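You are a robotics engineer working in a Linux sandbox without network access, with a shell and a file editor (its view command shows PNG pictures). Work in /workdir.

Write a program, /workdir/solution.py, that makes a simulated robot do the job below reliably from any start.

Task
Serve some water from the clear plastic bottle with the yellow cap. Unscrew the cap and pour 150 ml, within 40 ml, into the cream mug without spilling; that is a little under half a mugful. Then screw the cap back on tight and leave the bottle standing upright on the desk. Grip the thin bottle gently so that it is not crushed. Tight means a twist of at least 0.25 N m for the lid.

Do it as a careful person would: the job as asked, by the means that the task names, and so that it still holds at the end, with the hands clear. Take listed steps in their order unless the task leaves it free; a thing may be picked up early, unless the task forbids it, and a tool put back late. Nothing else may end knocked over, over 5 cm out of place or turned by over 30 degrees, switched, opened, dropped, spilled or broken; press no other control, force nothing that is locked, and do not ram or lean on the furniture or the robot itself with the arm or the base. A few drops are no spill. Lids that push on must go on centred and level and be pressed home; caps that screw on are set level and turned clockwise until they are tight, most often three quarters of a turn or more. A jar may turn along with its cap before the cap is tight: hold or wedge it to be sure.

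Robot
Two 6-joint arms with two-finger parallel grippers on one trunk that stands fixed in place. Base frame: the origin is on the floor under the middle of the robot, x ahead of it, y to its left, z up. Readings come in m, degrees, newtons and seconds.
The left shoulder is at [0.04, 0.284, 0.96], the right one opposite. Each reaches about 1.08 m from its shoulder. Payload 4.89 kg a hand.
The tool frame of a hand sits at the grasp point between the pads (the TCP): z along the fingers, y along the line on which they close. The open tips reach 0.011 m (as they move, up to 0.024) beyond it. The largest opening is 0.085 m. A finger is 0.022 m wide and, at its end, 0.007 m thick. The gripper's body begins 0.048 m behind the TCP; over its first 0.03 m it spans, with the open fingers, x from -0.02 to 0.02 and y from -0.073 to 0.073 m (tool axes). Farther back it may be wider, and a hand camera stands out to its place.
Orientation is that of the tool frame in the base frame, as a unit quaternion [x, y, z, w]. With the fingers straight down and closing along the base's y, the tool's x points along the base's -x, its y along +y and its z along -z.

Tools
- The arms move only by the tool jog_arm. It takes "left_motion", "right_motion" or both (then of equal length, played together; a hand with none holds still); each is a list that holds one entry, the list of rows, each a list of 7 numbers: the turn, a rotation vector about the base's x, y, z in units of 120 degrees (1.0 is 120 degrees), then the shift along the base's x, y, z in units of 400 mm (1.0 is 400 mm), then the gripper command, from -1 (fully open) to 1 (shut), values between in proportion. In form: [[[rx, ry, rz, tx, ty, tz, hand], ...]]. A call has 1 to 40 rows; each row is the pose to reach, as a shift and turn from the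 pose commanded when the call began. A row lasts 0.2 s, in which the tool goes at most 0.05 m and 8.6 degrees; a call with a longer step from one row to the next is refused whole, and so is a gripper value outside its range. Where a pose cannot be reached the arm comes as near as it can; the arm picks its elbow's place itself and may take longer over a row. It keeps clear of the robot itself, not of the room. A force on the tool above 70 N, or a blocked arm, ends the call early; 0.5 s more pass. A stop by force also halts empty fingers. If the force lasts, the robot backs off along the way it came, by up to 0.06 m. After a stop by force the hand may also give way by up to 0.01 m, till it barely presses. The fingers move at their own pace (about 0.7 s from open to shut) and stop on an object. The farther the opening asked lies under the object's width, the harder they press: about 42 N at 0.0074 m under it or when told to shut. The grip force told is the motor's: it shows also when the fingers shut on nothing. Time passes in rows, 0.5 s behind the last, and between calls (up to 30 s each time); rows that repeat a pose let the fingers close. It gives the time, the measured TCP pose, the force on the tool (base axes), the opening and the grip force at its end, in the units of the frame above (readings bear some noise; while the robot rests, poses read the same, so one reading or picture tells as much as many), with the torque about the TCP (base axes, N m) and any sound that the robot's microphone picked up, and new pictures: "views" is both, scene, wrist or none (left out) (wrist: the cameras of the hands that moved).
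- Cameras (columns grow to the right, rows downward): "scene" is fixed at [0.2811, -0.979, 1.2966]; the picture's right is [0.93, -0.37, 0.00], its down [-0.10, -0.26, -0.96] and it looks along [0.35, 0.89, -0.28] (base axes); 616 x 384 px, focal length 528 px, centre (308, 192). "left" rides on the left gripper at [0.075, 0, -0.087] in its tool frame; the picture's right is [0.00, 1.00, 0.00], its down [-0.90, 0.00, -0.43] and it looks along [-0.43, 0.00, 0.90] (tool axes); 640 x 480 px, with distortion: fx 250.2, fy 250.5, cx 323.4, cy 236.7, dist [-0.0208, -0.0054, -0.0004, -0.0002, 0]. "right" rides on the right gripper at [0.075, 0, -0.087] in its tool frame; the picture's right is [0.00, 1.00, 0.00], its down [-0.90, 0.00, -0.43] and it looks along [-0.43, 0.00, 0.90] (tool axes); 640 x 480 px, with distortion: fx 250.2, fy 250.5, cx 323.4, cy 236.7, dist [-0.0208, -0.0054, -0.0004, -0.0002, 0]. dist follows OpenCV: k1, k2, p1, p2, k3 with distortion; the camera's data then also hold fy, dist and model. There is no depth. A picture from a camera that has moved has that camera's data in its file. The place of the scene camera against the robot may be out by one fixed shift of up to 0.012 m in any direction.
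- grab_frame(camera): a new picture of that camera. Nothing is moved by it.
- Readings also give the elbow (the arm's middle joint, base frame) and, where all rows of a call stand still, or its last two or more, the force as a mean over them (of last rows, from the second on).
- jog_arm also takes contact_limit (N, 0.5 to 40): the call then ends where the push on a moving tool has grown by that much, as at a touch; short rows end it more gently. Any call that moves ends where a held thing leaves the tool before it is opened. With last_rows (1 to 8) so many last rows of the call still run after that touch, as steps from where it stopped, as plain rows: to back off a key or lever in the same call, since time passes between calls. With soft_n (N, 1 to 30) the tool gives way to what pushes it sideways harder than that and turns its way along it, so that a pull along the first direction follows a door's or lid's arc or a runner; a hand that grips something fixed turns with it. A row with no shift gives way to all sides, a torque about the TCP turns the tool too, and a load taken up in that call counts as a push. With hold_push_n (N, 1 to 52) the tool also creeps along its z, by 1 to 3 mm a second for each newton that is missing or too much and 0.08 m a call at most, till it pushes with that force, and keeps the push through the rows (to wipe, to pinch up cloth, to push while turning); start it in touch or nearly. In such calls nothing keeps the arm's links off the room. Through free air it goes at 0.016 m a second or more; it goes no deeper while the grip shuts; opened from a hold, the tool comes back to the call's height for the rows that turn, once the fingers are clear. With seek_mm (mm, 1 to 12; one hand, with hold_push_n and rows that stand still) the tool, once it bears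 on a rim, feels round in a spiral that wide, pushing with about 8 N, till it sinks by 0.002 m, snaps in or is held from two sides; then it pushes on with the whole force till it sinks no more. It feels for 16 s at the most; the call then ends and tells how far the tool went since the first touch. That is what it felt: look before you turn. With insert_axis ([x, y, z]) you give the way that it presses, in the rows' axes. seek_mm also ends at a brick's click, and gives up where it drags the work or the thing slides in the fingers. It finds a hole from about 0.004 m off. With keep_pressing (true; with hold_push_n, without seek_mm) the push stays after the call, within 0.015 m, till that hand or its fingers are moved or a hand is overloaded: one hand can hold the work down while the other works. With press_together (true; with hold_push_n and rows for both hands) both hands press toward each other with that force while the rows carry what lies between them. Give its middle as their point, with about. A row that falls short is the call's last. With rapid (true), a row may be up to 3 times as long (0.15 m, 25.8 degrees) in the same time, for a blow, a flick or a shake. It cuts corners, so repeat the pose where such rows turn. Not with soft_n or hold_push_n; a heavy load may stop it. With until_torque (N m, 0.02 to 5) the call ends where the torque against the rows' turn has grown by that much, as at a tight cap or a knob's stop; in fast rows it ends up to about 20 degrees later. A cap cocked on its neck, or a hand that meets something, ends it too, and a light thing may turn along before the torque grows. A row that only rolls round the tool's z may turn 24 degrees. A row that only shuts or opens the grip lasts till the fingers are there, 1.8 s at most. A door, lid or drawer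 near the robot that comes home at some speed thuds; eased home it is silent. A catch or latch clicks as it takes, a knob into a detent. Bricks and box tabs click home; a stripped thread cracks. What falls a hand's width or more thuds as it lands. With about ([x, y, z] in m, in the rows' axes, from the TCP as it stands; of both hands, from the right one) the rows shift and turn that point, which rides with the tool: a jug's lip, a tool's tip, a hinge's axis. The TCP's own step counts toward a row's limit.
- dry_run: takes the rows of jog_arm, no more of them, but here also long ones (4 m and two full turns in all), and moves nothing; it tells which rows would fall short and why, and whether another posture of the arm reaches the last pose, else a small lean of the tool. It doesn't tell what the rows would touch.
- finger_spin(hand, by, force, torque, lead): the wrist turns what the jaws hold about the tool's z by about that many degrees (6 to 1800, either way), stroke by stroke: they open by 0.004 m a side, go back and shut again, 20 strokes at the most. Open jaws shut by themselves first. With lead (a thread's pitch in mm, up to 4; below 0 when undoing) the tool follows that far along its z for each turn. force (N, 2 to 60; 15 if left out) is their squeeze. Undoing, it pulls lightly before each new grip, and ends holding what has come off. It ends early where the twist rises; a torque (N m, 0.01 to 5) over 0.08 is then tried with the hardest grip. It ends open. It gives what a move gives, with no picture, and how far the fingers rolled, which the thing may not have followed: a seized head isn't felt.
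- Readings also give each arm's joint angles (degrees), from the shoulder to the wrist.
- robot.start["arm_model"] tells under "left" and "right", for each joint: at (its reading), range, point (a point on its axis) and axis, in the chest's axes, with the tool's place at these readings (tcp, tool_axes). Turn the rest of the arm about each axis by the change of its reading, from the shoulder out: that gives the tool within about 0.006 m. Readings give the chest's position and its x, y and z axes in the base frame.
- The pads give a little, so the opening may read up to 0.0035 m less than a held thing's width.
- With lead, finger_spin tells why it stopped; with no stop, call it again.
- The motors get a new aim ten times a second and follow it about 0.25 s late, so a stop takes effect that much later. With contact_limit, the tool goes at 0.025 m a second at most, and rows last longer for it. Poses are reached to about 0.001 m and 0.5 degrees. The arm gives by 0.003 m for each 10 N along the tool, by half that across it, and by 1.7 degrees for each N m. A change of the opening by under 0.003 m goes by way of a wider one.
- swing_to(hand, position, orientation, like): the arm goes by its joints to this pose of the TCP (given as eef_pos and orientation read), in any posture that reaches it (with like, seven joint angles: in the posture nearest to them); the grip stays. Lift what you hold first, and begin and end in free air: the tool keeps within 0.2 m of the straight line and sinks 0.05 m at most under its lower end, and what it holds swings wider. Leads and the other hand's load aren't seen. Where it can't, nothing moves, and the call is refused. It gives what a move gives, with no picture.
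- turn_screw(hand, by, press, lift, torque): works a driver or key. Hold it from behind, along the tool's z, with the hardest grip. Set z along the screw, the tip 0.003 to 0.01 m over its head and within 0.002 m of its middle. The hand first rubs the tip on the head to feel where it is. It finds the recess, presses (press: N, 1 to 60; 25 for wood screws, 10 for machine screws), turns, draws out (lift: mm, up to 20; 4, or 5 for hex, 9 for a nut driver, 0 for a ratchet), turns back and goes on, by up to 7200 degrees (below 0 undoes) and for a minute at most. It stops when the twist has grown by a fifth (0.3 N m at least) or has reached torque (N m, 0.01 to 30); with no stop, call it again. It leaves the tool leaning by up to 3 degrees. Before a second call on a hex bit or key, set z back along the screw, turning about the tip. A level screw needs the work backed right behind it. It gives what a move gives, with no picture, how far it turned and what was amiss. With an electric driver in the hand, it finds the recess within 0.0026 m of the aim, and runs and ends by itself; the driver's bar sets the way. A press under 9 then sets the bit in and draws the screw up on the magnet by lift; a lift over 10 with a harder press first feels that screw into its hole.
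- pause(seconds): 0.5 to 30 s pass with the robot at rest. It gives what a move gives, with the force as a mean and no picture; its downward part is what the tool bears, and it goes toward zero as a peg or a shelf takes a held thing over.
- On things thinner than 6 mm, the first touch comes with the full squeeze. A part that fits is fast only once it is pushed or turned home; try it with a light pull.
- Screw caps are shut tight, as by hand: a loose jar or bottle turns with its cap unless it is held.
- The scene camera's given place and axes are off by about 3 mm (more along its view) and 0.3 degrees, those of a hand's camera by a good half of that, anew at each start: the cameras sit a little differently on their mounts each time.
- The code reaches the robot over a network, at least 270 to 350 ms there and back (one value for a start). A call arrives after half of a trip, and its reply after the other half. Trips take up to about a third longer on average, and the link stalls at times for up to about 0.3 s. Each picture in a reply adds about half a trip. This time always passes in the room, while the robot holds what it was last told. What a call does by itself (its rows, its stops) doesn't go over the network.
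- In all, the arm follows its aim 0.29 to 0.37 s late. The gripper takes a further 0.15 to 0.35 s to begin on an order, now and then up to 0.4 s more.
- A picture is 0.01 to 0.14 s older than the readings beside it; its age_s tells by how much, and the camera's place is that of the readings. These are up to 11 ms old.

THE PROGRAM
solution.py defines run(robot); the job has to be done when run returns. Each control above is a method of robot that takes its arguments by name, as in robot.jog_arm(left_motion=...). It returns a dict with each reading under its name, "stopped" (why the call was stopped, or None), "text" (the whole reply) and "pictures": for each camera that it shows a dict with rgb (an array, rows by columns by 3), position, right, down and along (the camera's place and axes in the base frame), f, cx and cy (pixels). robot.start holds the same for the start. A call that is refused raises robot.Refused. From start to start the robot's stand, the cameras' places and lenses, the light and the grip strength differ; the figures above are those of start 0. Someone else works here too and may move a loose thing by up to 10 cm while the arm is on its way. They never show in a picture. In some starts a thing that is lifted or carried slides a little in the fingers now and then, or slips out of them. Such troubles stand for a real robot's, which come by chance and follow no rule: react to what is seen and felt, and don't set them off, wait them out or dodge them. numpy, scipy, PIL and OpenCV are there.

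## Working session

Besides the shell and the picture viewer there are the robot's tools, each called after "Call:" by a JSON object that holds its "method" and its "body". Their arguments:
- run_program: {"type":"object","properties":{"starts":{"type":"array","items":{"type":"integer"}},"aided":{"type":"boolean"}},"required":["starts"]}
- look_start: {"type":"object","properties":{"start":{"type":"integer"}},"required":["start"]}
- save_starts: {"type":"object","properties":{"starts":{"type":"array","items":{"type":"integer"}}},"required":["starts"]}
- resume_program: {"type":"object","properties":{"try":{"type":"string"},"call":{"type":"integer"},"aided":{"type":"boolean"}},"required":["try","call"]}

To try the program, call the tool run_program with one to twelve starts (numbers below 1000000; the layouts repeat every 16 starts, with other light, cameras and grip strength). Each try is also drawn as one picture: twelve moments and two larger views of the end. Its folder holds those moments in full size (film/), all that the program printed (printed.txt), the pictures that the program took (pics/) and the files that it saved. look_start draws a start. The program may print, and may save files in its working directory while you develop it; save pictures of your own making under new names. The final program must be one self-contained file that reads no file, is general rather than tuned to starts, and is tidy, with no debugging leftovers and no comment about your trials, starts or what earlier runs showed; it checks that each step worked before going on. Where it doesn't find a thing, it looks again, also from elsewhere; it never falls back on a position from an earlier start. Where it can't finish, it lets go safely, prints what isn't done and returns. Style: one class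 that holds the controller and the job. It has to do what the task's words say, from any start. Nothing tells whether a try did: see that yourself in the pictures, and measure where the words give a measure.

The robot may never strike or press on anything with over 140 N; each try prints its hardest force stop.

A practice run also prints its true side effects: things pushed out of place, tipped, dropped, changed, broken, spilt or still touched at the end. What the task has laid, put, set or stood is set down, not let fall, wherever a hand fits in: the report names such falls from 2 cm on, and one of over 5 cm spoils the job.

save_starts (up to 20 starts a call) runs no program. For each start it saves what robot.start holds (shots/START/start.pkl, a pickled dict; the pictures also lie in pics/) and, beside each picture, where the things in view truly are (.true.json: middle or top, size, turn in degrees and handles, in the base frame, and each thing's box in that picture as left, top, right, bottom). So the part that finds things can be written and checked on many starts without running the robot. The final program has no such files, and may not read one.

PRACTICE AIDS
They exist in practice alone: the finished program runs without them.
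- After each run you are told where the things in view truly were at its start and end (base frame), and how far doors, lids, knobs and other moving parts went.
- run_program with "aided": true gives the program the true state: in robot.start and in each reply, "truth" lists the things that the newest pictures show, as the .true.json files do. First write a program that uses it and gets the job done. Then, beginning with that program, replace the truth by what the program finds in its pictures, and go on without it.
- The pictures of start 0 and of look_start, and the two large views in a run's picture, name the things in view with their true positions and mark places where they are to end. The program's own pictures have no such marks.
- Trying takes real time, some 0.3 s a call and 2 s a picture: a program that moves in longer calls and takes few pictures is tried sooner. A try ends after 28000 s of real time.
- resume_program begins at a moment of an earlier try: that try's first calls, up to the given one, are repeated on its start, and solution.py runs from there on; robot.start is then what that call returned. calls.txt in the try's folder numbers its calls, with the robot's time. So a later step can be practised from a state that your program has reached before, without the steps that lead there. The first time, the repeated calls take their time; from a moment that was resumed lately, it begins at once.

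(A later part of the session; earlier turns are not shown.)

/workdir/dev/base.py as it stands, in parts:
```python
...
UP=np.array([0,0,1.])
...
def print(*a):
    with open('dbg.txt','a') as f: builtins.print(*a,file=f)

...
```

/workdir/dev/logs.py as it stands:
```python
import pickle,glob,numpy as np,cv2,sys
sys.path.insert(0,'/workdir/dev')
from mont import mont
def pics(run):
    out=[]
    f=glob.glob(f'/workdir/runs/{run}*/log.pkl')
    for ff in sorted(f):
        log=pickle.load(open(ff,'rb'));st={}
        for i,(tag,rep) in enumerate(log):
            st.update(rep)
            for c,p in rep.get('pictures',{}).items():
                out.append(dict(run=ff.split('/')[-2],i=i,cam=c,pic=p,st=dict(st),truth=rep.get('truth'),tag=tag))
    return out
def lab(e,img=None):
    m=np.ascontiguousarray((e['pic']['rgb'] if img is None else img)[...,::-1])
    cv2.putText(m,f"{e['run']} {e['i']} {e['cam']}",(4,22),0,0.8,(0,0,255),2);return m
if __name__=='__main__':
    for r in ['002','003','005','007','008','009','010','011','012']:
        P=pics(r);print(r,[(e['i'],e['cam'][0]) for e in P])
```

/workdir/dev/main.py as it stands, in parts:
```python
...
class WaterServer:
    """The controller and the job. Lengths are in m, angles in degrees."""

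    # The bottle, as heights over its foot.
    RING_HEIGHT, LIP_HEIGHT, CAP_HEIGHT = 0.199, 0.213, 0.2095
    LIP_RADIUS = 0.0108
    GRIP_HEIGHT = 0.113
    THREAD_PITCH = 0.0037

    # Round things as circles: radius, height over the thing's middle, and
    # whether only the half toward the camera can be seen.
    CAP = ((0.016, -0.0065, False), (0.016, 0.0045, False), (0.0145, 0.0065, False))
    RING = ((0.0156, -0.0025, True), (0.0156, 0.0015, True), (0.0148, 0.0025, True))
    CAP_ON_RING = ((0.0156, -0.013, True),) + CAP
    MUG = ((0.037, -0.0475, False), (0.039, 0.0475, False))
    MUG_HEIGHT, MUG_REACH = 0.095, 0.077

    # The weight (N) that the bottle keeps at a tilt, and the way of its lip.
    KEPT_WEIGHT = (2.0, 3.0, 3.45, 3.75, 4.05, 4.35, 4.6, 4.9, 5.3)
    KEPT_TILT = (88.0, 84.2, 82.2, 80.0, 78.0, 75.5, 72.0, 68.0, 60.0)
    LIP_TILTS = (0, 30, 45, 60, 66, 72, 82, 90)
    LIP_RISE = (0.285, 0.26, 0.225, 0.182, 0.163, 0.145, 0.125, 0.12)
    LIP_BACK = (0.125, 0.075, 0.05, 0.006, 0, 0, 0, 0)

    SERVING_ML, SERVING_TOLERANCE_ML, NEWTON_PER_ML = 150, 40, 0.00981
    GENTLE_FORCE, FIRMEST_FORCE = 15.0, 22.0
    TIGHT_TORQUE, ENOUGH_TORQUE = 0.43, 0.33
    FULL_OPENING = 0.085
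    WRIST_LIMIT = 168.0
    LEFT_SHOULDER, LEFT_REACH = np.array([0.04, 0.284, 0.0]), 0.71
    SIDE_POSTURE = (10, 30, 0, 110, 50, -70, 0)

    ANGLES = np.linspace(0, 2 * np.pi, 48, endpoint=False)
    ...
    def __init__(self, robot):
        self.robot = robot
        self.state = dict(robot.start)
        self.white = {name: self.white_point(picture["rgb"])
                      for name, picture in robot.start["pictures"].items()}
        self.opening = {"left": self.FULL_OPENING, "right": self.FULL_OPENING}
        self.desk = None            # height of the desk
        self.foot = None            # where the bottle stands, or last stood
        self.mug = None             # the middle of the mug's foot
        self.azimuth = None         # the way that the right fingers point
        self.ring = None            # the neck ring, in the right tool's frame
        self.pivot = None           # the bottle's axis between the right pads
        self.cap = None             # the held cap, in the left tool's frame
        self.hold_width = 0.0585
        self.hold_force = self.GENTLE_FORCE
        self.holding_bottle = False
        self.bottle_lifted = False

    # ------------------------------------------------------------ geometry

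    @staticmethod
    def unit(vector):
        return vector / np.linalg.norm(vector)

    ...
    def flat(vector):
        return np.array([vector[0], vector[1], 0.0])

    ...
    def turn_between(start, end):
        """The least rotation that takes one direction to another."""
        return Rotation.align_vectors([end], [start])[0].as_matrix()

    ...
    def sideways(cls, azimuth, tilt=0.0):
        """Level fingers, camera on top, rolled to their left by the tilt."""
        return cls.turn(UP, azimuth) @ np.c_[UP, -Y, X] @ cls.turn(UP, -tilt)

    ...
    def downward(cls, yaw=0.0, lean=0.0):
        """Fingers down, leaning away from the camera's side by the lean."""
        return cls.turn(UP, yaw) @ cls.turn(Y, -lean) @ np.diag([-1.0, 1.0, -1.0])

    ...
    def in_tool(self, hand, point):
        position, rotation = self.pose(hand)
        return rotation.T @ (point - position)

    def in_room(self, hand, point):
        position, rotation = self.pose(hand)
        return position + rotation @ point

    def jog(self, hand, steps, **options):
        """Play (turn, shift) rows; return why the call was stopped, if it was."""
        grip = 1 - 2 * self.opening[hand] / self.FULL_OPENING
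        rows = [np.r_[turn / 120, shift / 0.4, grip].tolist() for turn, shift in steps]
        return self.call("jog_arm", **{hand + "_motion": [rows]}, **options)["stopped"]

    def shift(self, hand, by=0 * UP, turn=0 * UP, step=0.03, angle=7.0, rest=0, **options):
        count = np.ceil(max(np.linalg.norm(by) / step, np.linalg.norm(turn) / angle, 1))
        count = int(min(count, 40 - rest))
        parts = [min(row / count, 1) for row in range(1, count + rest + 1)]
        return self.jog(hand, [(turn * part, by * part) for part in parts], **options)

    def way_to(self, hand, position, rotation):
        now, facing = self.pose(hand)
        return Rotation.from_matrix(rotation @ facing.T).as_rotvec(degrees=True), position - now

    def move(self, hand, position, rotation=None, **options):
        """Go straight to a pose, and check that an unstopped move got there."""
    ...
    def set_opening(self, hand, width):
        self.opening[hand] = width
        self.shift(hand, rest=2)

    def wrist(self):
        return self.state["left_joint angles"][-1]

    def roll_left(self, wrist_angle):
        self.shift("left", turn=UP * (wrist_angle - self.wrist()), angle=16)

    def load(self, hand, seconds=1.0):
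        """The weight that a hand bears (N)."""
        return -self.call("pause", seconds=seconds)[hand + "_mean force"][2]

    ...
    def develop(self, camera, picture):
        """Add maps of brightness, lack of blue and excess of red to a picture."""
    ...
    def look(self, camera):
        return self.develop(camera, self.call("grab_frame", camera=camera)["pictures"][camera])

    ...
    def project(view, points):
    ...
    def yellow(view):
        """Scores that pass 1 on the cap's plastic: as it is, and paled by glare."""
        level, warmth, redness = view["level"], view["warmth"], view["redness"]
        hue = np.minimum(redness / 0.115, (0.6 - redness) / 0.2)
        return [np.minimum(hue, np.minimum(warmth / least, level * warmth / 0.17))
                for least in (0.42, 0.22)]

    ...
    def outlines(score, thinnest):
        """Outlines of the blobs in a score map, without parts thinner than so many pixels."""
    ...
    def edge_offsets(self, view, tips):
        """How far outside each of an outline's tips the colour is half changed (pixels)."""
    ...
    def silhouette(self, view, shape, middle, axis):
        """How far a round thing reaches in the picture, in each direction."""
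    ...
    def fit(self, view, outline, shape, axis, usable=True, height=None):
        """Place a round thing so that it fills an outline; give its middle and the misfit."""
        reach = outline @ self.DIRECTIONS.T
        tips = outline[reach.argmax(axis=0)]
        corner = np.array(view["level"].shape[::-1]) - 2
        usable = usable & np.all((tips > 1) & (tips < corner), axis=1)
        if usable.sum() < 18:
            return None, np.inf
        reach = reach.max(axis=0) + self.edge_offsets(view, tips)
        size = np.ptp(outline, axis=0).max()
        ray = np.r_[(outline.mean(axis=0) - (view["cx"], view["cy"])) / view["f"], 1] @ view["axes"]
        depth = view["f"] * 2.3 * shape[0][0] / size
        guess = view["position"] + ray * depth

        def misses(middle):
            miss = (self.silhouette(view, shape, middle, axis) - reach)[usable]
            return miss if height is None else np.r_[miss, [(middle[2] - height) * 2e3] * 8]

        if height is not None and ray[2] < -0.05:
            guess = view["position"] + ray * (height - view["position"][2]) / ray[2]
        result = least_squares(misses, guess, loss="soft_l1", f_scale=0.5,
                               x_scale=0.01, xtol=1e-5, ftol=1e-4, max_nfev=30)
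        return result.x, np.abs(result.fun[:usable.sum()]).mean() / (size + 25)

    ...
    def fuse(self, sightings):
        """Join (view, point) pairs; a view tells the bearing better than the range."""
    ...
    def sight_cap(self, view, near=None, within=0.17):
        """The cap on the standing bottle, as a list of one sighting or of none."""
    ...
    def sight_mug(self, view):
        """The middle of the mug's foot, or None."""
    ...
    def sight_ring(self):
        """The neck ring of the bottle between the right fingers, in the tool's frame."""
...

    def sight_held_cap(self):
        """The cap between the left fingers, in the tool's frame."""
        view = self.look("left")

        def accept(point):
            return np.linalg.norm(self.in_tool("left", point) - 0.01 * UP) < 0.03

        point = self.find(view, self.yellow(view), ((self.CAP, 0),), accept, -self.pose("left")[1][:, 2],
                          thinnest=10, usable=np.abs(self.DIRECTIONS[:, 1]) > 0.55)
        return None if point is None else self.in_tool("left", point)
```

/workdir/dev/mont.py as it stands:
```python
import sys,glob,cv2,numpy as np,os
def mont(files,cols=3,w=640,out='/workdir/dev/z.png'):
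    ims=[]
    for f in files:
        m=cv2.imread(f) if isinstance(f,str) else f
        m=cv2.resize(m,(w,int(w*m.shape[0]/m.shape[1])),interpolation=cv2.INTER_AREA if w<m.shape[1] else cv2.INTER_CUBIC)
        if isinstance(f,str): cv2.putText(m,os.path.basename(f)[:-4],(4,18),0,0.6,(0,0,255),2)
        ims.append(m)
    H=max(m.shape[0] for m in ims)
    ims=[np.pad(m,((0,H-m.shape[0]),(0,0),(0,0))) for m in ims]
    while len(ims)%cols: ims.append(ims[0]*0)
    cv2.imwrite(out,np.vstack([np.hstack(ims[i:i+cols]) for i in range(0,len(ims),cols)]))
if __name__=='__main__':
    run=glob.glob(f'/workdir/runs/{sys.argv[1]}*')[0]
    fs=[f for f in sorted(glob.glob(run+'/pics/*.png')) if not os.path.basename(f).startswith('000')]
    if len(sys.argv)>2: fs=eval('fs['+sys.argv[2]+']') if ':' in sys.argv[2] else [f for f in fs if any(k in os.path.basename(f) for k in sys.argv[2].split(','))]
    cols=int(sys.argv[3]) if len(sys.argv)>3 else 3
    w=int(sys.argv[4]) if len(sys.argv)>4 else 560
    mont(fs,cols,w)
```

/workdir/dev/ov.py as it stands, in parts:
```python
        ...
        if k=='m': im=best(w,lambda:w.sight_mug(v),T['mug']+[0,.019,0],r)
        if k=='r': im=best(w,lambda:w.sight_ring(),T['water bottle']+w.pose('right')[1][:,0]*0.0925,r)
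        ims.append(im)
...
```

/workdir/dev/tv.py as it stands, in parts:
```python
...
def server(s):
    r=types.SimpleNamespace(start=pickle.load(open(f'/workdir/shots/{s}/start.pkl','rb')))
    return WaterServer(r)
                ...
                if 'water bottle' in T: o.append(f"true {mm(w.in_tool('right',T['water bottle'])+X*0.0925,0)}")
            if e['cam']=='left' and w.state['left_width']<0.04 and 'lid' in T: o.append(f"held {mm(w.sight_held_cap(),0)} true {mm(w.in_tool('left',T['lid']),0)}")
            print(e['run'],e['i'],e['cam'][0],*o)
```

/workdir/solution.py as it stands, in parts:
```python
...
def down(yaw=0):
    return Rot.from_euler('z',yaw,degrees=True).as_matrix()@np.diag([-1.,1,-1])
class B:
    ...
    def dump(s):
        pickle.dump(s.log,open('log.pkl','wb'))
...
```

View /workdir/dev/z.png

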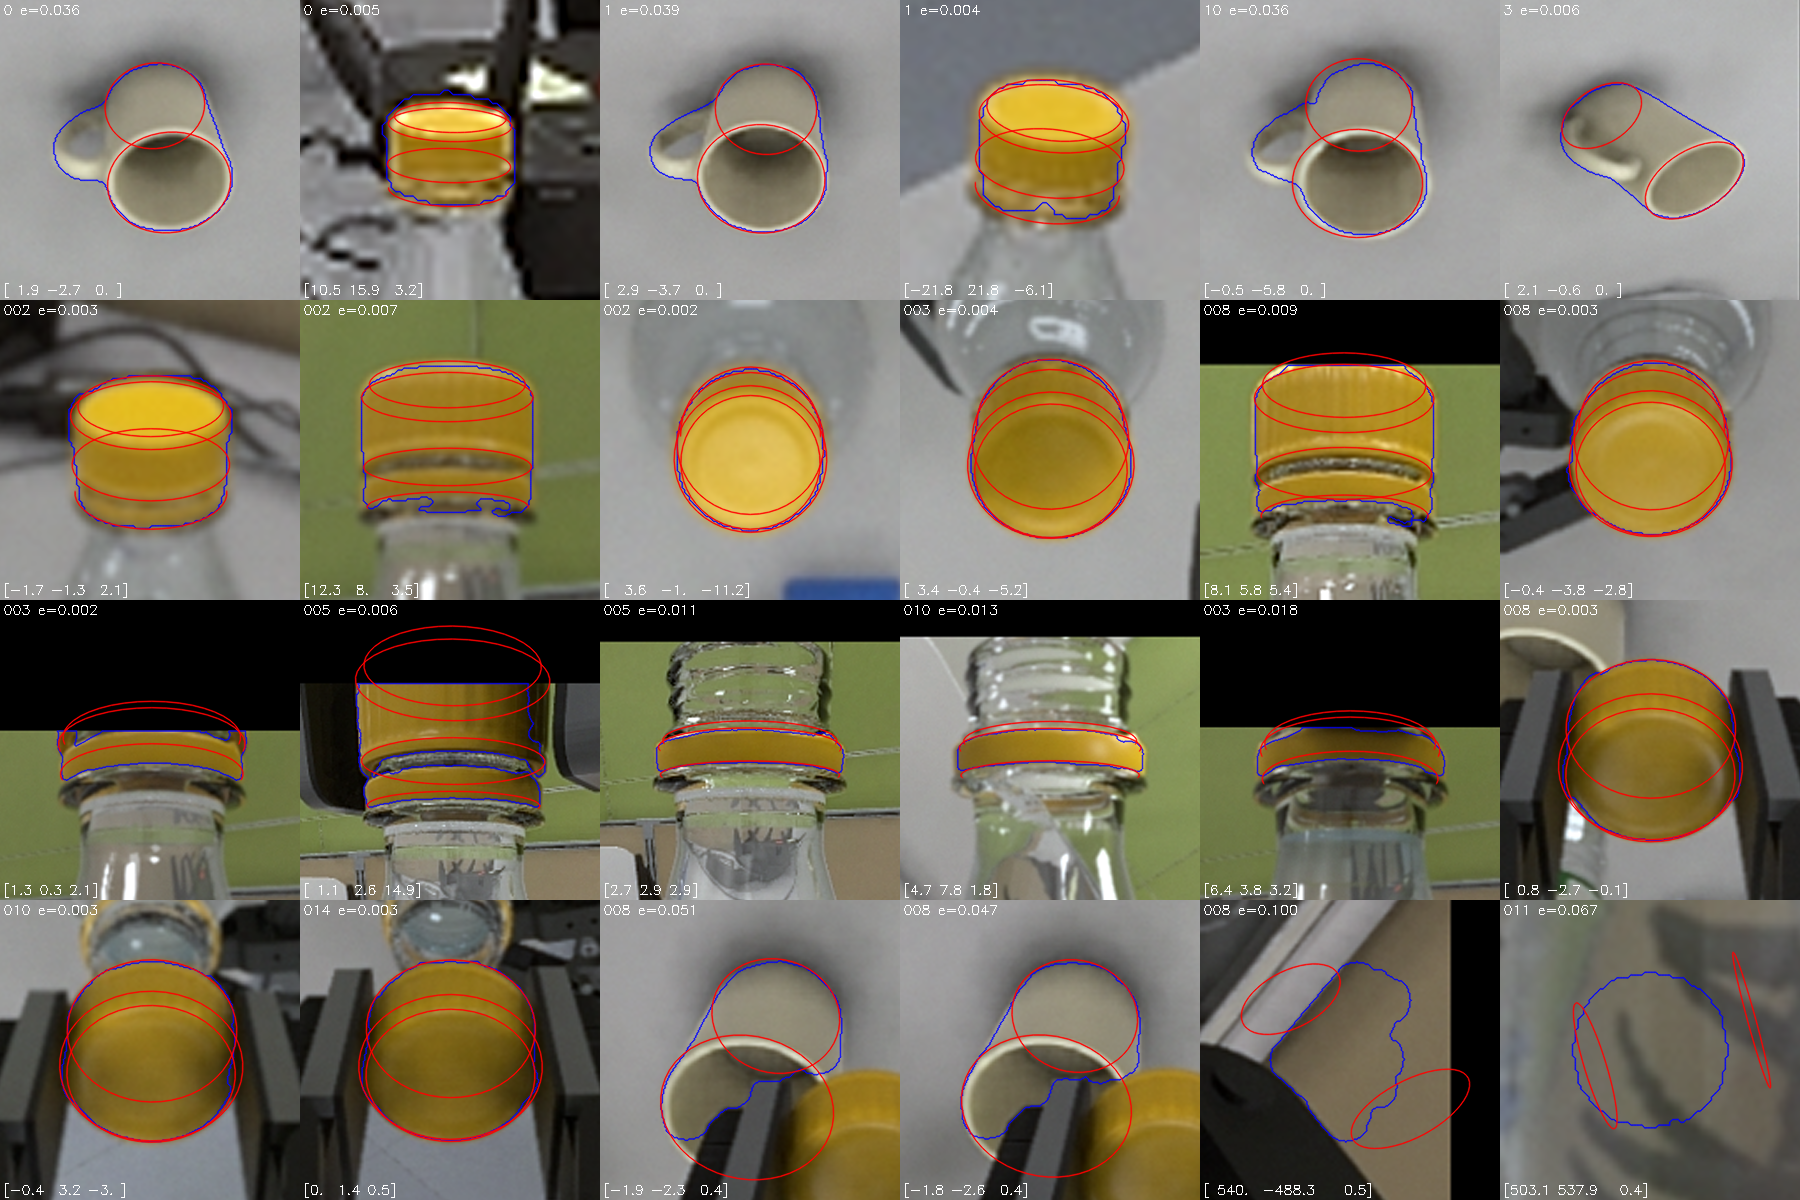

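```bash
cd /workdir && cat > dev/cal.py <<'EOF'
from ov import *
np.set_printoptions(precision=2)
D=[]
def add(r,i,k):
    e=[e for e in pics(r) if e['i']==i][0]
    w=server(int(e['run'].split('start')[1]));w.state.update(e['st']);w.desk=.75
    T={t['name']:np.array(t['centre']) for t in e['truth'] or []}
    v=w.develop(e['cam'],e['pic']);w.look=lambda c:v
    if k=='c': P=T['lid']*[1,1,0]+[0,0,.9595];ax=UP;th=1.5
    if k=='h': P=T['lid'];ax=UP;th=10
    if k=='r': P=T['water bottle']*[1,1,0]+[0,0,T['water bottle'][2]+0.0925];ax=UP;th=6
    px=w.project(v,P[None])[0]
    o=min(w.outlines(w.yellow(v)[0],th),key=lambda o:np.linalg.norm(o.mean(0)-px))
    reach=o@w.DIRECTIONS.T;tips=o[reach.argmax(0)];us=np.all((tips>1)&(tips<[638,478]),1)
    if k=='h': us&=np.abs(w.DIRECTIONS[:,1])>0.55
    D.append((w,v,k,P,ax,reach.max(0)+w.edge_offsets(v,tips),us,(r,i)))
for a in [('002',1,'c'),('002',4,'c'),('002',6,'c'),('003',13,'c'),('003',16,'c'),('005',12,'c'),('008',2,'c'),('008',4,'c'),('008',17,'c'),('008',19,'c'),('008',21,'c'),('010',12,'c'),('005',63,'r'),('008',38,'h'),('008',34,'h'),('010',19,'h'),('014',2,'h'),('014',5,'h')]: add(*a)
def shapes(q):
    rc,hb,ht,rt,hr,rr,r0,r1=q[:8]/1000
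    CAP=((rc,hb,False),(rc,ht-0.0015,False),(rt,ht,False))
    return dict(h=CAP,c=((rr,hr,True),)+CAP,r=((rr,r0,True),(rr,r1-0.001,True),(rr-.0008,r1,True)))
def res(q):
    S=shapes(q);out=[]
    for n,(w,v,k,P,ax,reach,us,_) in enumerate(D):
        d=q[8+3*n:11+3*n]
        out+=list((w.silhouette(v,S[k],P+d/1000,ax)-reach)[us]*0.5)+list(d/1.3)
    return np.array(out)
q=least_squares(res,np.r_[16,-6.5,6.5,14.5,-13,15.6,-2.5,2.5,np.zeros(3*len(D))],loss='soft_l1',f_scale=0.7).x
print('rc,hb,ht,rt,hr,rr,r0,r1',q[:8])
for n,d in enumerate(D): print(d[-1],d[2],q[8+3*n:11+3*n])
EOF
python3 dev/cal.py
```

```text
rc,hb,ht,rt,hr,rr,r0,r1 [15.36 -4.62  8.07 14.42 -9.39 15.3   0.52  3.74]
('002', 1) c [-1.22 -0.88 -0.59]
('002', 4) c [ 1.11  0.11 -1.9 ]
('002', 6) c [-0.34 -0.93 -0.55]
('003', 13) c [-0.2  -0.56 -0.55]
('003', 16) c [ 0.08 -0.45 -1.12]
('005', 12) c [0.04 1.41 0.66]
('008', 2) c [0.07 0.88 0.28]
('008', 4) c [0.04 1.04 0.19]
('008', 17) c [ 1.57 -1.31  0.35]
('008', 19) c [-0.77 -1.08  0.59]
('008', 21) c [0.07 0.73 1.64]
('010', 12) c [ 1.36  1.9  -0.08]
('005', 63) r [-1.34  0.18  0.  ]
('008', 38) h [-0.16 -0.91  0.27]
('008', 34) h [-0.38 -0.95  0.44]
('010', 19) h [ 1.41  1.71 -1.86]
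('014', 2) h [1.36 0.24 0.54]
('014', 5) h [1.04 0.7  0.14]
```

```bash
cd /workdir && python3 - <<'EOF'
s=open('dev/main.py').read()
s=s.replace("0.199, 0.213, 0.2095","0.2003, 0.213, 0.2105")
s=s.replace("CAP = ((0.016, -0.0065, False), (0.016, 0.0045, False), (0.0145, 0.0065, False))","CAP = ((0.0154, -0.0063, False), (0.0154, 0.0048, False), (0.0144, 0.0063, False))")
s=s.replace("RING = ((0.0156, -0.0025, True), (0.0156, 0.0015, True), (0.0148, 0.0025, True))","RING = ((0.0153, -0.0016, True), (0.0153, 0.0006, True), (0.0145, 0.0016, True))")
s=s.replace("((0.0156, -0.013, True),) + CAP","((0.0153, -0.0113, True),) + CAP")
s=s.replace('loss="soft_l1", f_scale=0.5,','loss="cauchy", f_scale=0.5 + 0.005 * size,')
s=s.replace("np.abs(result.fun[:usable.sum()]).mean() / (size + 25)","np.percentile(np.abs(result.fun[:usable.sum()]), 62) / (size + 25)")
s=s.replace("[(middle[2] - height) * 2e3] * 8]","[(middle[2] - height) * 300] * 40]")
s=s.replace("    GRIP_HEIGHT = 0.113\n    THREAD_PITCH = 0.0037\n","    GRIP_HEIGHT, HIGHEST_GRIP, CARRY_HEIGHT = 0.113, 0.125, 0.03\n    THREAD_PITCH, THREAD_RISE = 0.0037, 0.003\n    CAP_DEPTH = 0.013           # how far beyond the left TCP the cap is gripped\n")
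s=s.replace("    SERVING_ML,","    POUR_AZIMUTH, DRY_TILT = 55.0, 55.0\n\n    SERVING_ML,")
s=s.replace("        self.hold_width = 0.0585\n","        self.cap_bias = np.zeros(3)  # the left camera's error in seeing it\n        self.ring_to_cap = None     # from the ring as seen to the tight cap's middle\n        self.hold_width = 0.0585\n")
s=s.replace("        self.bottle_lifted = False\n","        self.bottle_lifted = False\n        self.tilt = 0.0\n        self.desk_view = None\n        self.full_weight = None\n        self.left_to_do = [\"unscrew the cap\", \"pour the water\", \"screw the cap back on\"]\n")
s+='''
    def cap_gap(self):
        """How far over the ring's middle the cap's lower edge is seen."""
        view = self.look("right")
        heights = np.arange(0, 0.013, 0.0002)
        spots = np.array([self.in_room("right", self.ring + X * height - UP * 0.0153)
                          for height in heights])
        u, v = self.project(view, spots).astype(np.float32).T[:, None]
        score = cv2.blur(self.yellow(view)[0], (15, 1))
        bare = cv2.remap(score, u, v, cv2.INTER_LINEAR, borderMode=cv2.BORDER_REPLICATE)[0] < 1
        return heights[bare].max() if bare.any() else 0.0

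    # ------------------------------------------------------ finding things

    def watch(self, point):
        """Put the left hand where its camera overlooks a point at the cap's height."""
        position = point + (-0.14, 0.11, 0.19)
        position[0] = min(position[0], 0.72)
        self.move("left", position, self.downward(lean=25), step=0.045)

    def survey(self):
        """Find the bottle, the desk's height and the mug."""
        first = [sighting for name in ("scene", "right", "left") for sighting
                 in self.sight_cap(self.develop(name, self.robot.start["pictures"][name]))]
        height = self.pose("left")[0][2] - 0.17
        sweep = [(None, np.array([x, y, height])) for x in (0.8, 0.68) for y in (0.2, 0.0, -0.1)]
        for earlier, guess in first + sweep:
            self.watch(guess)
            view = self.look("left")
            seen = self.sight_cap(view, None if earlier is None else guess)
            if seen:
                seen += self.sight_cap(self.look("scene"), seen[0][1], within=0.035)
                self.note_bottle(self.fuse(seen))
                self.desk_view = view
                self.find_mug(view)
                return
        raise RuntimeError("the bottle is nowhere to be seen")

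    def note_bottle(self, cap):
        self.foot = cap - UP * self.CAP_HEIGHT
        self.desk = self.foot[2]

    def find_bottle(self):
        """Look again for the standing bottle, and for the mug beside it."""
        cap = self.foot + UP * self.CAP_HEIGHT
        left_view = self.look("left")
        seen = self.sight_cap(self.look("right"), cap) + self.sight_cap(left_view, cap)
        if len(seen) < 2:
            seen += self.sight_cap(self.look("scene"), cap)
        if not seen:
            self.survey()
            return
        self.note_bottle(self.fuse(seen))
        mug = self.sight_mug(left_view)
        self.mug = self.mug if mug is None else mug

    def find_mug(self, view=None):
        """Look for the mug with the left camera, also from other places."""
        home = self.pose("left")[0]
        for aside in ((0, 0, 0), (0.04, 0.03, 0.05), (-0.07, 0.06, 0.06), (0, 0.14, 0.06)):
            if any(aside):
                self.move("left", home + aside)
                view = None
            mug = self.sight_mug(view or self.look("left"))
            if mug is not None:
                self.mug = mug
                return
        raise RuntimeError("the mug is nowhere to be seen")

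    def is_bare_desk(self, point, radius):
        """Whether the survey showed plain desk all round a point, but for the bottle."""
        spots = point + np.vstack([np.c_[self.DIRECTIONS[::2] * radius * part, np.zeros(24)]
                                   for part in (0.3, 0.65, 1.0)])
        view = self.desk_view
        u, v = self.project(view, spots).astype(np.float32).T[:, None]
        level, warmth = (cv2.remap(view[key], u, v, cv2.INTER_LINEAR)[0]
                         for key in ("level", "warmth"))
        plain = (level > 0.65) & (np.abs(warmth) < 0.1)
        return np.mean(plain | (np.linalg.norm(spots - self.foot, axis=1) < 0.06)) > 0.85

    def clearance(self, foot, azimuth):
        """The gap from the mug to a standing bottle and to the right hand round it."""
        _, across, ahead = self.sideways(azimuth).T @ (self.mug - foot)
        bottle = np.hypot(across, ahead) - 0.032 - self.MUG_REACH
        fingers = np.hypot(max(abs(across) - 0.073, 0), max(ahead - 0.02, 0)) - 0.04
        body = np.hypot(max(abs(across) - 0.045, 0), max(ahead + 0.078, 0)) - self.MUG_REACH
        return min(bottle, fingers, body)

    # ---------------------------------------------------------- the bottle

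    def take_bottle(self):
        """Come up to the bottle in steps, looking after each, and grip it."""
        standoffs, stage = (0.17, 0.11, 0.065, 0.0), 0
        for attempt in range(16):
            if stage == 0:
                self.azimuth = max((35, 50, 65),
                                   key=lambda way: min(self.clearance(self.foot, way), 0.02))
            rotation = self.sideways(self.azimuth)
            ahead = rotation[:, 2]
            target = self.foot + UP * self.GRIP_HEIGHT - ahead * standoffs[stage]
            if attempt == 0:
                self.call("swing_to", hand="right", position=(target + UP * 0.14).tolist(),
                          orientation=Rotation.from_matrix(rotation).as_quat().tolist(),
                          like=list(self.SIDE_POSTURE))
                self.find_bottle()
                continue
            self.move("right", target, rotation, step=0.02)
            if stage == len(standoffs) - 1:
                ring = self.sight_ring()
                if ring is not None and np.hypot(*ring[1:]) < 0.008:
                    self.grip_bottle()
                    return
            before = self.foot
            self.find_bottle()
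            moved = np.linalg.norm(self.foot - before)
            if moved > 0.012 or stage == len(standoffs) - 1:
                gap = self.in_tool("right", self.foot)[2]
                self.shift("right", -ahead * max(standoffs[0] - gap, 0), step=0.02)
                stage = 0
            elif moved < 0.005:
                stage += 1
        raise RuntimeError("the right hand can't line up with the bottle")

    def squeeze(self):
        """Close the right fingers on the standing bottle no harder than is needed."""
        for _ in range(5):
            self.set_opening("right", self.hold_width)
            excess = self.state["right_grasp_force"] - self.hold_force
            if -1.5 < excess < 3:
                break
            self.hold_width += np.clip(excess / 4200, -0.0012, 0.002)
            self.hold_width = max(self.hold_width, self.state["right_width"] - 0.005, 0.0553)
        self.holding_bottle = self.state["right_grasp_force"] > 8
        if not self.holding_bottle:
            raise RuntimeError("the right fingers have no hold on the bottle")

    def squeeze_harder(self):
        if self.hold_force >= self.FIRMEST_FORCE:
            raise RuntimeError("the bottle turns with its cap even in the firmest safe grip")
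        self.hold_force = min(self.hold_force + 3.5, self.FIRMEST_FORCE)
        self.squeeze()

    def grip_bottle(self):
        """Grip the bottle that stands between the open fingers, and note how it sits."""
        self.set_opening("right", 0.068)
        self.squeeze()
        self.pivot = None
        self.track_bottle()
        self.pivot = self.ring * (0, 1, 1)
        self.foot = self.flat(self.in_room("right", self.pivot)) + UP * self.desk

    def track_bottle(self):
        """See how the bottle sits in the hand now; it may slide or swing in the fingers."""
        for _ in range(2):
            ring = self.sight_ring()
            if ring is not None:
                self.ring = ring
                return
        raise RuntimeError("the bottle is not to be seen in the right hand")

    def bottle_axis(self):
        return self.unit(self.ring - self.pivot)

    def on_bottle(self, height):
        """The point of the bottle's axis at this height over its foot, in the tool's frame."""
        return self.ring + self.bottle_axis() * (height - self.RING_HEIGHT)

    def hand_pose(self, point, height, frame):
        """The right tool's pose that lays the bottle along the frame's x, through a point."""
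        rotation = frame @ self.turn_between(self.bottle_axis(), X)
        return point - rotation @ self.on_bottle(height), rotation

    def sits_well(self):
        grip_height = self.RING_HEIGHT - np.linalg.norm(self.ring - self.pivot)
        return (grip_height < self.HIGHEST_GRIP and self.bottle_axis()[0] > 0.98
                and self.state["right_grasp_force"] > 9)

    def carry(self, foot, azimuth):
        """Carry the upright bottle's foot to a point; after a slip, stand it and grip anew."""
        for _ in range(8):
            lifting = not self.bottle_lifted
            goal = self.foot + UP * self.CARRY_HEIGHT if lifting else foot
            pose = self.hand_pose(goal, 0, self.sideways(self.azimuth if lifting else azimuth))
            self.bottle_lifted = True
            if lifting:
                stopped = self.move("right", *pose, step=0.005)
            else:
                stopped = self.move("right", *pose, step=0.006, angle=2, contact_limit=2.5)
                self.azimuth = self.azimuth if stopped else azimuth
            self.track_bottle()
            if not self.sits_well() or (stopped and self.load("right") < 2.5):
                self.stand_bottle()
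            elif not (lifting or stopped):
                return
        raise RuntimeError("the bottle keeps slipping in the fingers")

    def stand_bottle(self):
        """Set the bottle down where it is, let it settle upright, and grip it anew."""
        frame = self.sideways(self.azimuth)
        foot = self.in_room("right", self.on_bottle(0))
        upright = (self.pose("right")[1] @ self.bottle_axis())[2] > 0.995
        if not (upright and self.load("right") < 1.5):
            self.move("right", *self.hand_pose(self.flat(foot) + UP * (self.desk + 0.008), 0, frame),
                      step=0.005, angle=2)
            self.shift("right", -UP * 0.016, step=0.002, contact_limit=2.5)
            if self.load("right") > 1.5:
                self.shift("right", -UP * 0.004, step=0.001, contact_limit=2.5)
                if self.load("right") > 2.0:
                    raise RuntimeError("the desk doesn't take the bottle's weight")
        self.bottle_lifted = self.holding_bottle = False
        self.set_opening("right", 0.07)
        self.set_opening("right", 0.08)
        self.track_bottle()
        self.foot = self.flat(self.in_room("right", self.ring)) + UP * self.desk
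        if abs(self.in_room("right", self.ring)[2] - self.desk - self.RING_HEIGHT) > 0.008:
            raise RuntimeError("the bottle doesn't stand upright")
        self.move("right", self.foot + UP * self.GRIP_HEIGHT, frame, step=0.008, angle=3)
        self.grip_bottle()

    def working_spot(self):
        """The nearest bare place, clear of the mug, where the left hand reaches the cap."""
        grid = np.arange(-0.3, 0.301, 0.01)
        offsets = sorted(((x, y, 0.0) for x in grid for y in grid), key=np.linalg.norm)
        least = min(self.clearance(self.foot, self.azimuth), 0.02) - 0.002
        for offset in map(np.array, offsets):
            spot = self.foot + offset
            if (np.linalg.norm(self.flat(spot) - self.LEFT_SHOULDER) < self.LEFT_REACH
                    and self.clearance(spot, self.azimuth) > 0.03
                    and self.clearance(spot - offset / 2, self.azimuth) > least
                    and self.is_bare_desk(spot, 0.07)):
                return spot
        raise RuntimeError("there is no free place where both hands reach the bottle")

    def stand_within_reach(self):
        start, spot = self.foot, self.working_spot()
        distance = np.linalg.norm(spot - start)
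        if distance > 0.005 or self.bottle_lifted:
            for part in np.linspace(0, 1, int(distance / 0.07) + 2)[1:]:
                self.carry(start + (spot - start) * part + UP * self.CARRY_HEIGHT, self.azimuth)
            self.stand_bottle()

    # ------------------------------------------------------------- the cap

    def twist(self):
        """The twist on the left hand about the upright; it is positive against tightening."""
        return self.state["left_wrist_torque"][2]

    def measure_cap(self):
        """The cap's middle, from above. Two views half a turn apart cancel the camera's error."""
        guess = self.foot + UP * self.CAP_HEIGHT
        self.move("left", guess + UP * 0.07, self.downward())
        points = []
        for wrist_angle in (180 - self.WRIST_LIMIT, -self.WRIST_LIMIT):
            self.roll_left(wrist_angle)
            points += [self.fuse([sighting]) for sighting
                       in self.sight_cap(self.look("left"), guess, within=0.012)]
        if len(points) < 2:
            points.append(guess)
        return self.flat(np.mean(points, axis=0)) + UP * guess[2]

    def level_left(self):
        """The left tool's present orientation, set exactly upright."""
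        rotation = self.pose("left")[1]
        return self.turn_between(rotation[:, 2], -UP) @ rotation

    def grip_cap(self, cap):
        self.move("left", cap + UP * self.CAP_DEPTH, self.level_left(), step=0.01)
        self.move("left", cap + UP * self.CAP_DEPTH, self.level_left())
        self.set_opening("left", 0.0)
        if not self.holds_cap():
            raise RuntimeError("the left fingers missed the cap")

    def holds_cap(self):
        return self.opening["left"] == 0 and 0.027 < self.state["left_width"] < 0.036

    def regrip_cap(self, cap, wrist_angle):
        self.set_opening("left", 0.048)
        self.roll_left(wrist_angle)
        self.grip_cap(cap)

    def cap_lifts(self, by):
        """Pull lightly; tell whether the cap comes up."""
        return not self.shift("left", UP * by, step=0.0015, contact_limit=4)

    def unscrew(self):
        cap = self.measure_cap()
        self.ring_to_cap = cap - self.in_room("right", self.ring)
        self.tight_gap = self.cap_gap()
        self.set_opening("left", 0.048)
        self.grip_cap(cap)
        seen = self.sight_held_cap(self.CAP_ON_RING)
        if seen is not None and np.linalg.norm(seen - self.in_tool("left", cap)) < 0.005:
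            self.cap_bias = seen - self.in_tool("left", cap)
        self.take_off_cap(cap)
        self.left_to_do.pop(0)

    def take_off_cap(self, cap):
        for _ in range(4):
            while self.wrist() < self.WRIST_LIMIT - 35:
                self.shift("left", turn=UP * 33, angle=3, rest=1)
                if abs(self.twist()) < 0.25:
                    break
                self.squeeze_harder()
            angle = self.WRIST_LIMIT - self.wrist()
            self.shift("left", UP * self.THREAD_PITCH * angle / 360, UP * angle, angle=12)
            if self.cap_lifts(0.015):
                self.shift("left", UP * 0.025, step=0.005)
                self.track_cap()
                return
            self.regrip_cap(cap + UP * 0.002, 0)
        raise RuntimeError("the cap doesn't come off")

    def track_cap(self):
        """See how the cap sits in the left fingers; it may slide in them."""
        if not self.holds_cap():
            raise RuntimeError("the cap has left the fingers")
        seen = self.sight_held_cap(self.CAP)
        if seen is not None:
            self.cap = (seen - self.cap_bias) * (1, 0, 1)
        elif self.cap is None:
            self.cap = UP * self.CAP_DEPTH

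    def pass_mug(self, position, rotation):
        """Take the cap past the mug on the robot's side, never over it."""
        height = max(position[2], self.pose("left")[0][2])
        self.move("left", self.flat(self.mug) - X * 0.08 + UP * height, rotation)
        self.move("left", position, rotation)
        self.track_cap()

    def tight_cap(self):
        """Where the middle of the cap is when it is tight."""
        return self.in_room("right", self.ring) + self.ring_to_cap

    def seat_cap(self):
        """Lower the cap over the neck, and feel round until it has sunk to the thread."""
        seat = self.tight_cap() + UP * self.THREAD_RISE
        for height in (0.03, 0.022):
            self.track_cap()
            rotation = self.level_left()
            self.move("left", seat + UP * height - rotation @ self.cap, rotation, step=0.005)
        self.shift("left", -UP * 0.028, step=0.002, contact_limit=4)
        for width in (4, 5, 7):
            if self.in_room("left", self.cap)[2] - seat[2] < 0.0035:
                break
            self.shift("left", rest=3, hold_push_n=8, seek_mm=width)

    def catch_thread(self):
        """Set the cap on and start it on its thread; a light pull shows that it has caught."""
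        for attempt in range(5):
            self.roll_left(self.WRIST_LIMIT)
            self.seat_cap()
            if attempt:
                self.shift("left", rest=3, hold_push_n=8, seek_mm=4)
            self.shift("left", turn=-UP * 120, angle=8, hold_push_n=5, until_torque=0.15)
            if not self.cap_lifts(0.01):
                return
            self.shift("left", UP * 0.02, step=0.005)
        raise RuntimeError("the cap doesn't catch its thread")

    def tighten(self):
        """Turn the cap until the twist rises, then in small steps until it is tight."""
        twists = []
        for _ in range(45):
            room = self.wrist() + self.WRIST_LIMIT
            if room < 6:
                self.regrip_cap(self.tight_cap() + UP * 0.001, 60)
                twists = []
            elif len(twists) % 4 == 0 and max(twists[-2:], default=0) < 0.08:
                self.shift("left", turn=-UP * min(room, 300), angle=7.6,
                           hold_push_n=4, until_torque=0.12)
                twists = [0.0]
            else:
                self.shift("left", turn=-UP * (4 if twists[-1] < 0.3 else 2.5), angle=2, rest=2)
                twists.append(self.twist())
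                if twists[-1] > self.TIGHT_TORQUE:
                    return
                if len(twists) > 5 and 0.1 < twists[-1] < twists[-5] + 0.03:
                    if min(twists[-2:]) > self.ENOUGH_TORQUE:
                        return
                    self.squeeze_harder()
                    twists = [0.0]
        raise RuntimeError("the cap doesn't get tight")

    def screw_on(self):
        self.pass_mug(self.tight_cap() + UP * 0.06, self.downward())
        for _ in range(3):
            self.catch_thread()
            self.tighten()
            self.set_opening("left", 0.048)
            self.shift("left", UP * 0.05, step=0.015)
            self.track_bottle()
            if self.cap_gap() < self.tight_gap + 0.0012:
                self.left_to_do.pop(0)
                return
            self.roll_left(-self.WRIST_LIMIT)
            self.grip_cap(self.tight_cap() + UP * 0.002)
            self.take_off_cap(self.tight_cap())
        raise RuntimeError("the cap doesn't go all the way down")

    # ------------------------------------------------------------ the pour

    def pour_pose(self, tilt):
        """The right tool's pose for a tilt: the lip nears the mug's middle as the tilt grows."""
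        frame = self.sideways(self.POUR_AZIMUTH, tilt)
        forward = -self.sideways(self.POUR_AZIMUTH)[:, 1]
        slid = self.RING_HEIGHT - np.linalg.norm(self.ring - self.pivot) - self.GRIP_HEIGHT
        rise = np.interp(tilt, self.LIP_TILTS, self.LIP_RISE) + max(slid - 0.005, 0)
        lip = self.mug + UP * rise - forward * np.interp(tilt, self.LIP_TILTS, self.LIP_BACK)
        return self.hand_pose(lip + frame[:, 1] * self.LIP_RADIUS, self.LIP_HEIGHT, frame)

    def tilt_to(self, tilt, step):
        count = int(np.clip(np.ceil(abs(tilt - self.tilt) / step), 2, 38))
        goals = [self.pour_pose(part) for part in np.linspace(self.tilt, tilt, count + 1)[1:]]
        position, rotation = self.pose("right")
        off_turn, off_by = self.way_to("right", *self.pour_pose(self.tilt))
        steps = []
        for row, goal in enumerate(goals, 1):
            turn, by = self.way_to("right", *goal)
            late = max(1 - row / min(count, 4), 0)
            steps.append((turn - off_turn * late, by - off_by * late))
        stopped = self.jog("right", steps)
        self.tilt = tilt
        if stopped or np.linalg.norm(self.pose("right")[0] - goals[-1][0]) > 0.008:
            raise RuntimeError("the right hand can't follow the pour")
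        self.track_bottle()

    def carry_round_mug(self, foot, azimuth):
        """Carry the bottle to a point on a curve that keeps its distance from the mug."""
        start = self.in_room("right", self.on_bottle(0)) if self.bottle_lifted else self.foot
        start = self.flat(start) + UP * max(start[2], self.desk + self.CARRY_HEIGHT)
        begin, end, first = self.flat(start - self.mug), self.flat(foot - self.mug), self.azimuth
        for part in np.linspace(0, 1, int(np.linalg.norm(foot - start) / 0.075) + 2)[1:]:
            way = self.unit(self.unit(begin) * (1 - part) + self.unit(end) * part)
            radius = np.interp(part, (0, 1), np.linalg.norm((begin, end), axis=1))
            height = start[2] + (foot[2] - start[2]) * part
            self.carry(self.flat(self.mug) + way * radius + UP * height,
                       first + (azimuth - first) * part)

    def watch_mug(self):
        """Hold the cap beside the mug, where the left camera has the mug in view."""
        return self.mug + (-0.02, 0.17, 0.28), self.downward()

    def mug_has_moved(self):
        before = self.mug
        self.find_mug()
        return np.linalg.norm(self.mug - before) > 0.012

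    def served(self, seconds=2.0):
        """The water (ml) that has left the bottle, once the flow has died down."""
        weight = self.load("right", seconds)
        for _ in range(4):
            before, weight = weight, self.load("right", seconds)
            if before - weight < 0.12:
                break
        return (self.full_weight - weight) / self.NEWTON_PER_ML

    def tilt_for(self, served):
        weight = self.full_weight - served * self.NEWTON_PER_ML
        return np.interp(weight, self.KEPT_WEIGHT, self.KEPT_TILT)

    def ready_to_pour(self):
        """Bring the bottle to the mug and tilt it short of the flow; False if it must be redone."""
        position, rotation = self.pour_pose(0)
        self.carry_round_mug(position + rotation @ self.on_bottle(0), self.POUR_AZIMUTH)
        for tilt in (0, 28, self.DRY_TILT):
            if tilt:
                self.tilt_to(tilt, 2.5)
            if not self.sits_well():
                return False
            before = self.mug
            if self.mug_has_moved():
                moved, self.mug = self.mug, before
                self.right_bottle()
                self.mug = moved
                self.move("left", *self.watch_mug())
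                return False
        return True

    def right_bottle(self):
        if self.tilt > self.DRY_TILT:
            self.tilt_to(self.DRY_TILT, 4)
        if self.tilt > 0:
            self.tilt_to(0, 3.5)

    def pour(self):
        self.roll_left(20)
        self.pass_mug(*self.watch_mug())
        self.find_mug()
        self.hold_force = self.GENTLE_FORCE
        if not -1.5 < self.state["right_grasp_force"] - self.hold_force < 3:
            self.squeeze()
        self.track_bottle()
        home, azimuth, served = self.foot, self.azimuth, 0.0
        for _ in range(6):
            if not self.ready_to_pour():
                self.right_bottle()
                continue
            if self.full_weight is None:
                self.full_weight = self.load("right", 4)
            self.tilt_to(self.tilt_for(self.SERVING_ML - 30), 1.6)
            for _ in range(8):
                served = self.served()
                if served > self.SERVING_ML - 13 or not self.sits_well():
                    break
                more = self.tilt_for(self.SERVING_ML - 3) - self.tilt_for(served)
                self.tilt_to(min(self.tilt + np.clip(more, 0.5, 3), 90), 1.0)
            self.tilt_to(self.DRY_TILT, 4)
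            served = (self.full_weight - self.load("right", 4)) / self.NEWTON_PER_ML
            self.right_bottle()
            if served > self.SERVING_ML - 25:
                break
        print(f"Poured {served:.0f} ml.")
        self.carry_round_mug(home + UP * self.CARRY_HEIGHT, azimuth)
        self.stand_bottle()
        if abs(served - self.SERVING_ML) < self.SERVING_TOLERANCE_ML:
            self.left_to_do.pop(0)

    # ------------------------------------------------------------- the job

    def let_go(self):
        """Leave the bottle standing and take both hands clear."""
        if self.bottle_lifted:
            self.right_bottle()
            self.stand_bottle()
        if self.opening["right"] < self.FULL_OPENING:
            self.set_opening("right", self.FULL_OPENING)
            self.shift("right", -self.pose("right")[1][:, 2] * 0.12, step=0.02)
        self.shift("left", UP * 0.04)

    def run(self):
        try:
            self.survey()
            self.take_bottle()
            self.stand_within_reach()
            self.unscrew()
            self.pour()
            self.screw_on()
        except (RuntimeError, self.robot.Refused) as trouble:
            print(f"Stopping: {trouble}.")
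        try:
            self.let_go()
        except (RuntimeError, self.robot.Refused) as trouble:
            print(f"Couldn't let go cleanly: {trouble}.")
        print("Not done: " + ", ".join(self.left_to_do) + "." if self.left_to_do else "Done.")


def run(robot):
    WaterServer(robot).run()
'''
s=s.replace("def sight_held_cap(self):","def sight_held_cap(self, shape):").replace("((self.CAP, 0),), accept, -self.pose","((shape, 0),), accept, -self.pose")
open('dev/main.py','w').write(s)
EOF
sed -i 's/w.sight_held_cap()/w.sight_held_cap(w.CAP)/' dev/tv.py dev/ov.py
cat > dev/trace.py <<'EOF'


# ---- development tracer (not part of the final program)
import pickle, time, traceback, sys
np.set_printoptions(precision=4, suppress=True, linewidth=220)
_LOG=[];_T={}
def _p(*a):
    with open('dbg.txt','a') as f: print(*a,file=f)
def _r(v,k=1000,d=1): return None if v is None else (np.array(v)*k).round(d).tolist()
_call=WaterServer.call
def call(s,control,**k):
    who=[f.name for f in traceback.extract_stack()[:-1] if f.name in vars(WaterServer) and f.name not in ('call','jog','run','look')]
    try: rep=_call(s,control,**k)
    except Exception as e:
        _p('REFUSED',control,who,e);raise
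    slim=dict(rep)
    _LOG.append(('/'.join(who),slim));n=len(_LOG)
    if control=='grab_frame':
        for x in rep.get('truth') or []: _T[x['name']]=x
        return rep
    extra=[l for l in rep['text'].split('\n') if not any(l.startswith(q) for q in ('left_','right_','chest','time_s','left joints allow','right joints allow','stopped'))]
    h='left' if 'left_motion' in k or k.get('hand')=='left' else 'right';t=s.state
    st=(rep['stopped'] or '').replace('; the commanded pose is now the measured one','').replace('stopped in ','')
    _p(f"#{n} t={t['time_s']:.0f} {'/'.join(who[-3:])} {h[0].upper()} {_r(t[h+'_eef_pos'])} F{_r(rep.get(h+'_mean force') or t[h+'_contact_force'],1,2)} T{t[h+'_wrist_torque'][2]} w{t[h+'_width']*1000:.1f} g{t[h+'_grasp_force']} j{t[h+'_joint angles'][-1]:.0f}"+(f" rg{t['right_grasp_force']}" if h=='left' else ''),('STOP '+st) if st else '',' | '.join(extra)[:200])
    return rep
WaterServer.call=call
def _spy(name,fmt):
    old=getattr(WaterServer,name)
    def new(s,*a,**k):
        out=old(s,*a,**k)
        try: _p(f'    @{len(_LOG)} {name}',fmt(s,out,a))
        except Exception as e: _p('    ',name,out,'?',repr(e))
        return out
    new.__name__=name
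    setattr(WaterServer,name,new)
def _c(n): return np.array(_T[n]['centre']) if n in _T else np.full(3,np.nan)
def _t(n): return f"{n[:3]}:{_r(_c(n),1000,0)} yaw {_T[n]['yaw']} tilt {_T[n]['tilt']}" if n in _T else ''
_spy('note_bottle',lambda s,o,a:f"{_r(a[0])} {_t('lid')}")
_spy('sight_mug',lambda s,o,a:f"{_r(o)} {_t('mug')}")
_spy('sight_ring',lambda s,o,a:f"{_r(o)} true mid {_r(s.in_tool('right',_c('water bottle')))} {_t('water bottle')}")
_spy('sight_held_cap',lambda s,o,a:f"{_r(o)} bias {_r(s.cap_bias)} true {_r(s.in_tool('left',_c('lid')))} {_t('lid')}")
_spy('measure_cap',lambda s,o,a:f"{_r(o)} foot {_r(s.foot)} {_t('lid')}")
_spy('cap_gap',lambda s,o,a:f"{_r(o)} {_t('lid')} {_t('water bottle')}")
_spy('working_spot',lambda s,o,a:_r(o))
_spy('served',lambda s,o,a:f"{o:.0f} ml at tilt {s.tilt:.1f} full {s.full_weight}")
_run=run
def run(robot):
    try: _run(robot)
    except Exception:
        _p(traceback.format_exc());raise
    finally:
        for tag,rep in _LOG:
            for p in rep.get('pictures',{}).values():
                if isinstance(p['rgb'],np.ndarray): p['rgb']=cv2.imencode('.png',p['rgb'])[1].tobytes()
        pickle.dump(_LOG,open('log.pkl','wb'))
EOF
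python3 - <<'EOF'
s=open('/workdir/dev/logs.py').read()
s=s.replace("            for c,p in rep.get('pictures',{}).items():\n","            for c,p in rep.get('pictures',{}).items():\n                if isinstance(p['rgb'],bytes): p['rgb']=cv2.imdecode(np.frombuffer(p['rgb'],np.uint8),1)\n")
open('/workdir/dev/logs.py','w').write(s)
EOF
echo 'cat /workdir/dev/main.py /workdir/dev/trace.py > /workdir/solution.py; python3 -m py_compile /workdir/solution.py' > dev/mk.sh; bash dev/mk.sh; python3 dev/tv.py s; df -h /workdir | tail -1
```

```text
0 s: cap [-13.3 -31.1  17.4] mug [ 9.6 19.3  0. ] r: cap None mug [ 2.8 -0.1  0. ] l: cap [-5.2  0.   2.4] mug [ 2.  -1.5  0. ] 1.7
1 s: cap [ 0.7 -8.6 12.8] mug [-12.7  11.4   0. ] r: cap None mug [-1.6 -6.   0. ] l: cap None mug [ 3.  -2.5  0. ] 1.1
2 s: cap [-4.2  4.   9.1] mug None r: cap None mug [ 0.8 -5.2  0. ] l: cap [-5.9 -1.2 -1. ] mug [-3.8 -4.4  0. ] 1.4
3 s: cap [ 8.2 10.1 14.5] mug [-12.4 -16.4   0. ] r: cap None mug [ 1.9 -0.6  0. ] l: cap None mug [-1.7 -4.5  0. ] 1.1
4 s: cap [  7.3 -11.3  16.8] mug [-9.4 21.3  0. ] r: cap None mug [ 0. -2.  0.] l: cap None mug [-0.4 -2.1  0. ] 1.1
5 s: cap [ 5.7 21.6 14.4] mug [-3.3 -8.8  0. ] r: cap None mug [-2.5 -0.2  0. ] l: cap None mug [-0.3 -3.7  0. ] 1.4
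6 s: cap [ 10.5 -12.4  17. ] mug [-10.5  13.5   0. ] r: cap None mug [2.8 7.5 0. ] l: cap None mug [ 1.  -3.8  0. ] 1.2
7 s: cap [  1.9 -13.8  16.7] mug [-17.1  11.4   0. ] r: cap None mug [-1.  -4.7  0. ] l: cap [ 6.  -4.7 -8.5] mug [-3.  -5.6  0. ] 1.5
8 s: cap [-0.8  4.5  7.1] mug [-15.  -13.7   0. ] r: cap [313.2 -31.8 -70.4] mug [-2.3 -5.3  0. ] l: cap [-7.6  6.5  5.8] mug [ 0.4 -1.9  0. ] 1.4
9 s: cap [1.4 5.7 5.7] mug None r: cap None mug [-3.2 -0.8  0. ] l: cap None mug [ 0.9 -1.   0. ] 1.3
10 s: cap [-22.6  15.8  18.7] mug [ 11.1 -13.7   0. ] r: cap [-273.9 -429.   151.2] mug [ 3.9 -3.5  0. ] l: cap None mug [-0.6 -2.   0. ] 2.4
11 s: cap [-42.8 -48.6  21. ] mug [22.5 26.3  0. ] r: cap [-9.6 -7.6  4. ] mug [-1.4 -7.1  0. ] l: cap None mug [-0.6 -1.4  0. ] 1.6
12 s: cap [-21.8 -27.2  22.1] mug [17.9 36.6  0. ] r: cap None mug [-0.4 -7.   0. ] l: cap [ 282.6 -150.9   34.9] mug [-1.8 -4.7  0. ] 1.7
13 s: cap [-2.3 -2.5  6.6] mug [-2.6 12.3  0. ] r: cap None mug [-0.3 -0.9  0. ] l: cap None mug [ 1.  -0.5  0. ] 1.9
14 s: cap [-3.  -6.3 12.5] mug [-0.9 25.2  0. ] r: cap [ 2.3 -1.4 -5.9] mug [-1.9 -7.   0. ] l: cap None mug [ 0.4 -3.8  0. ] 1.4
15 s: cap [12.6 19.2 13.4] mug None r: cap None mug [-3.7 -4.2  0. ] l: cap None mug [ 3.4 -2.6  0. ] 1.2
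/dev/vda        252G  1.6G   80G   2% /
```

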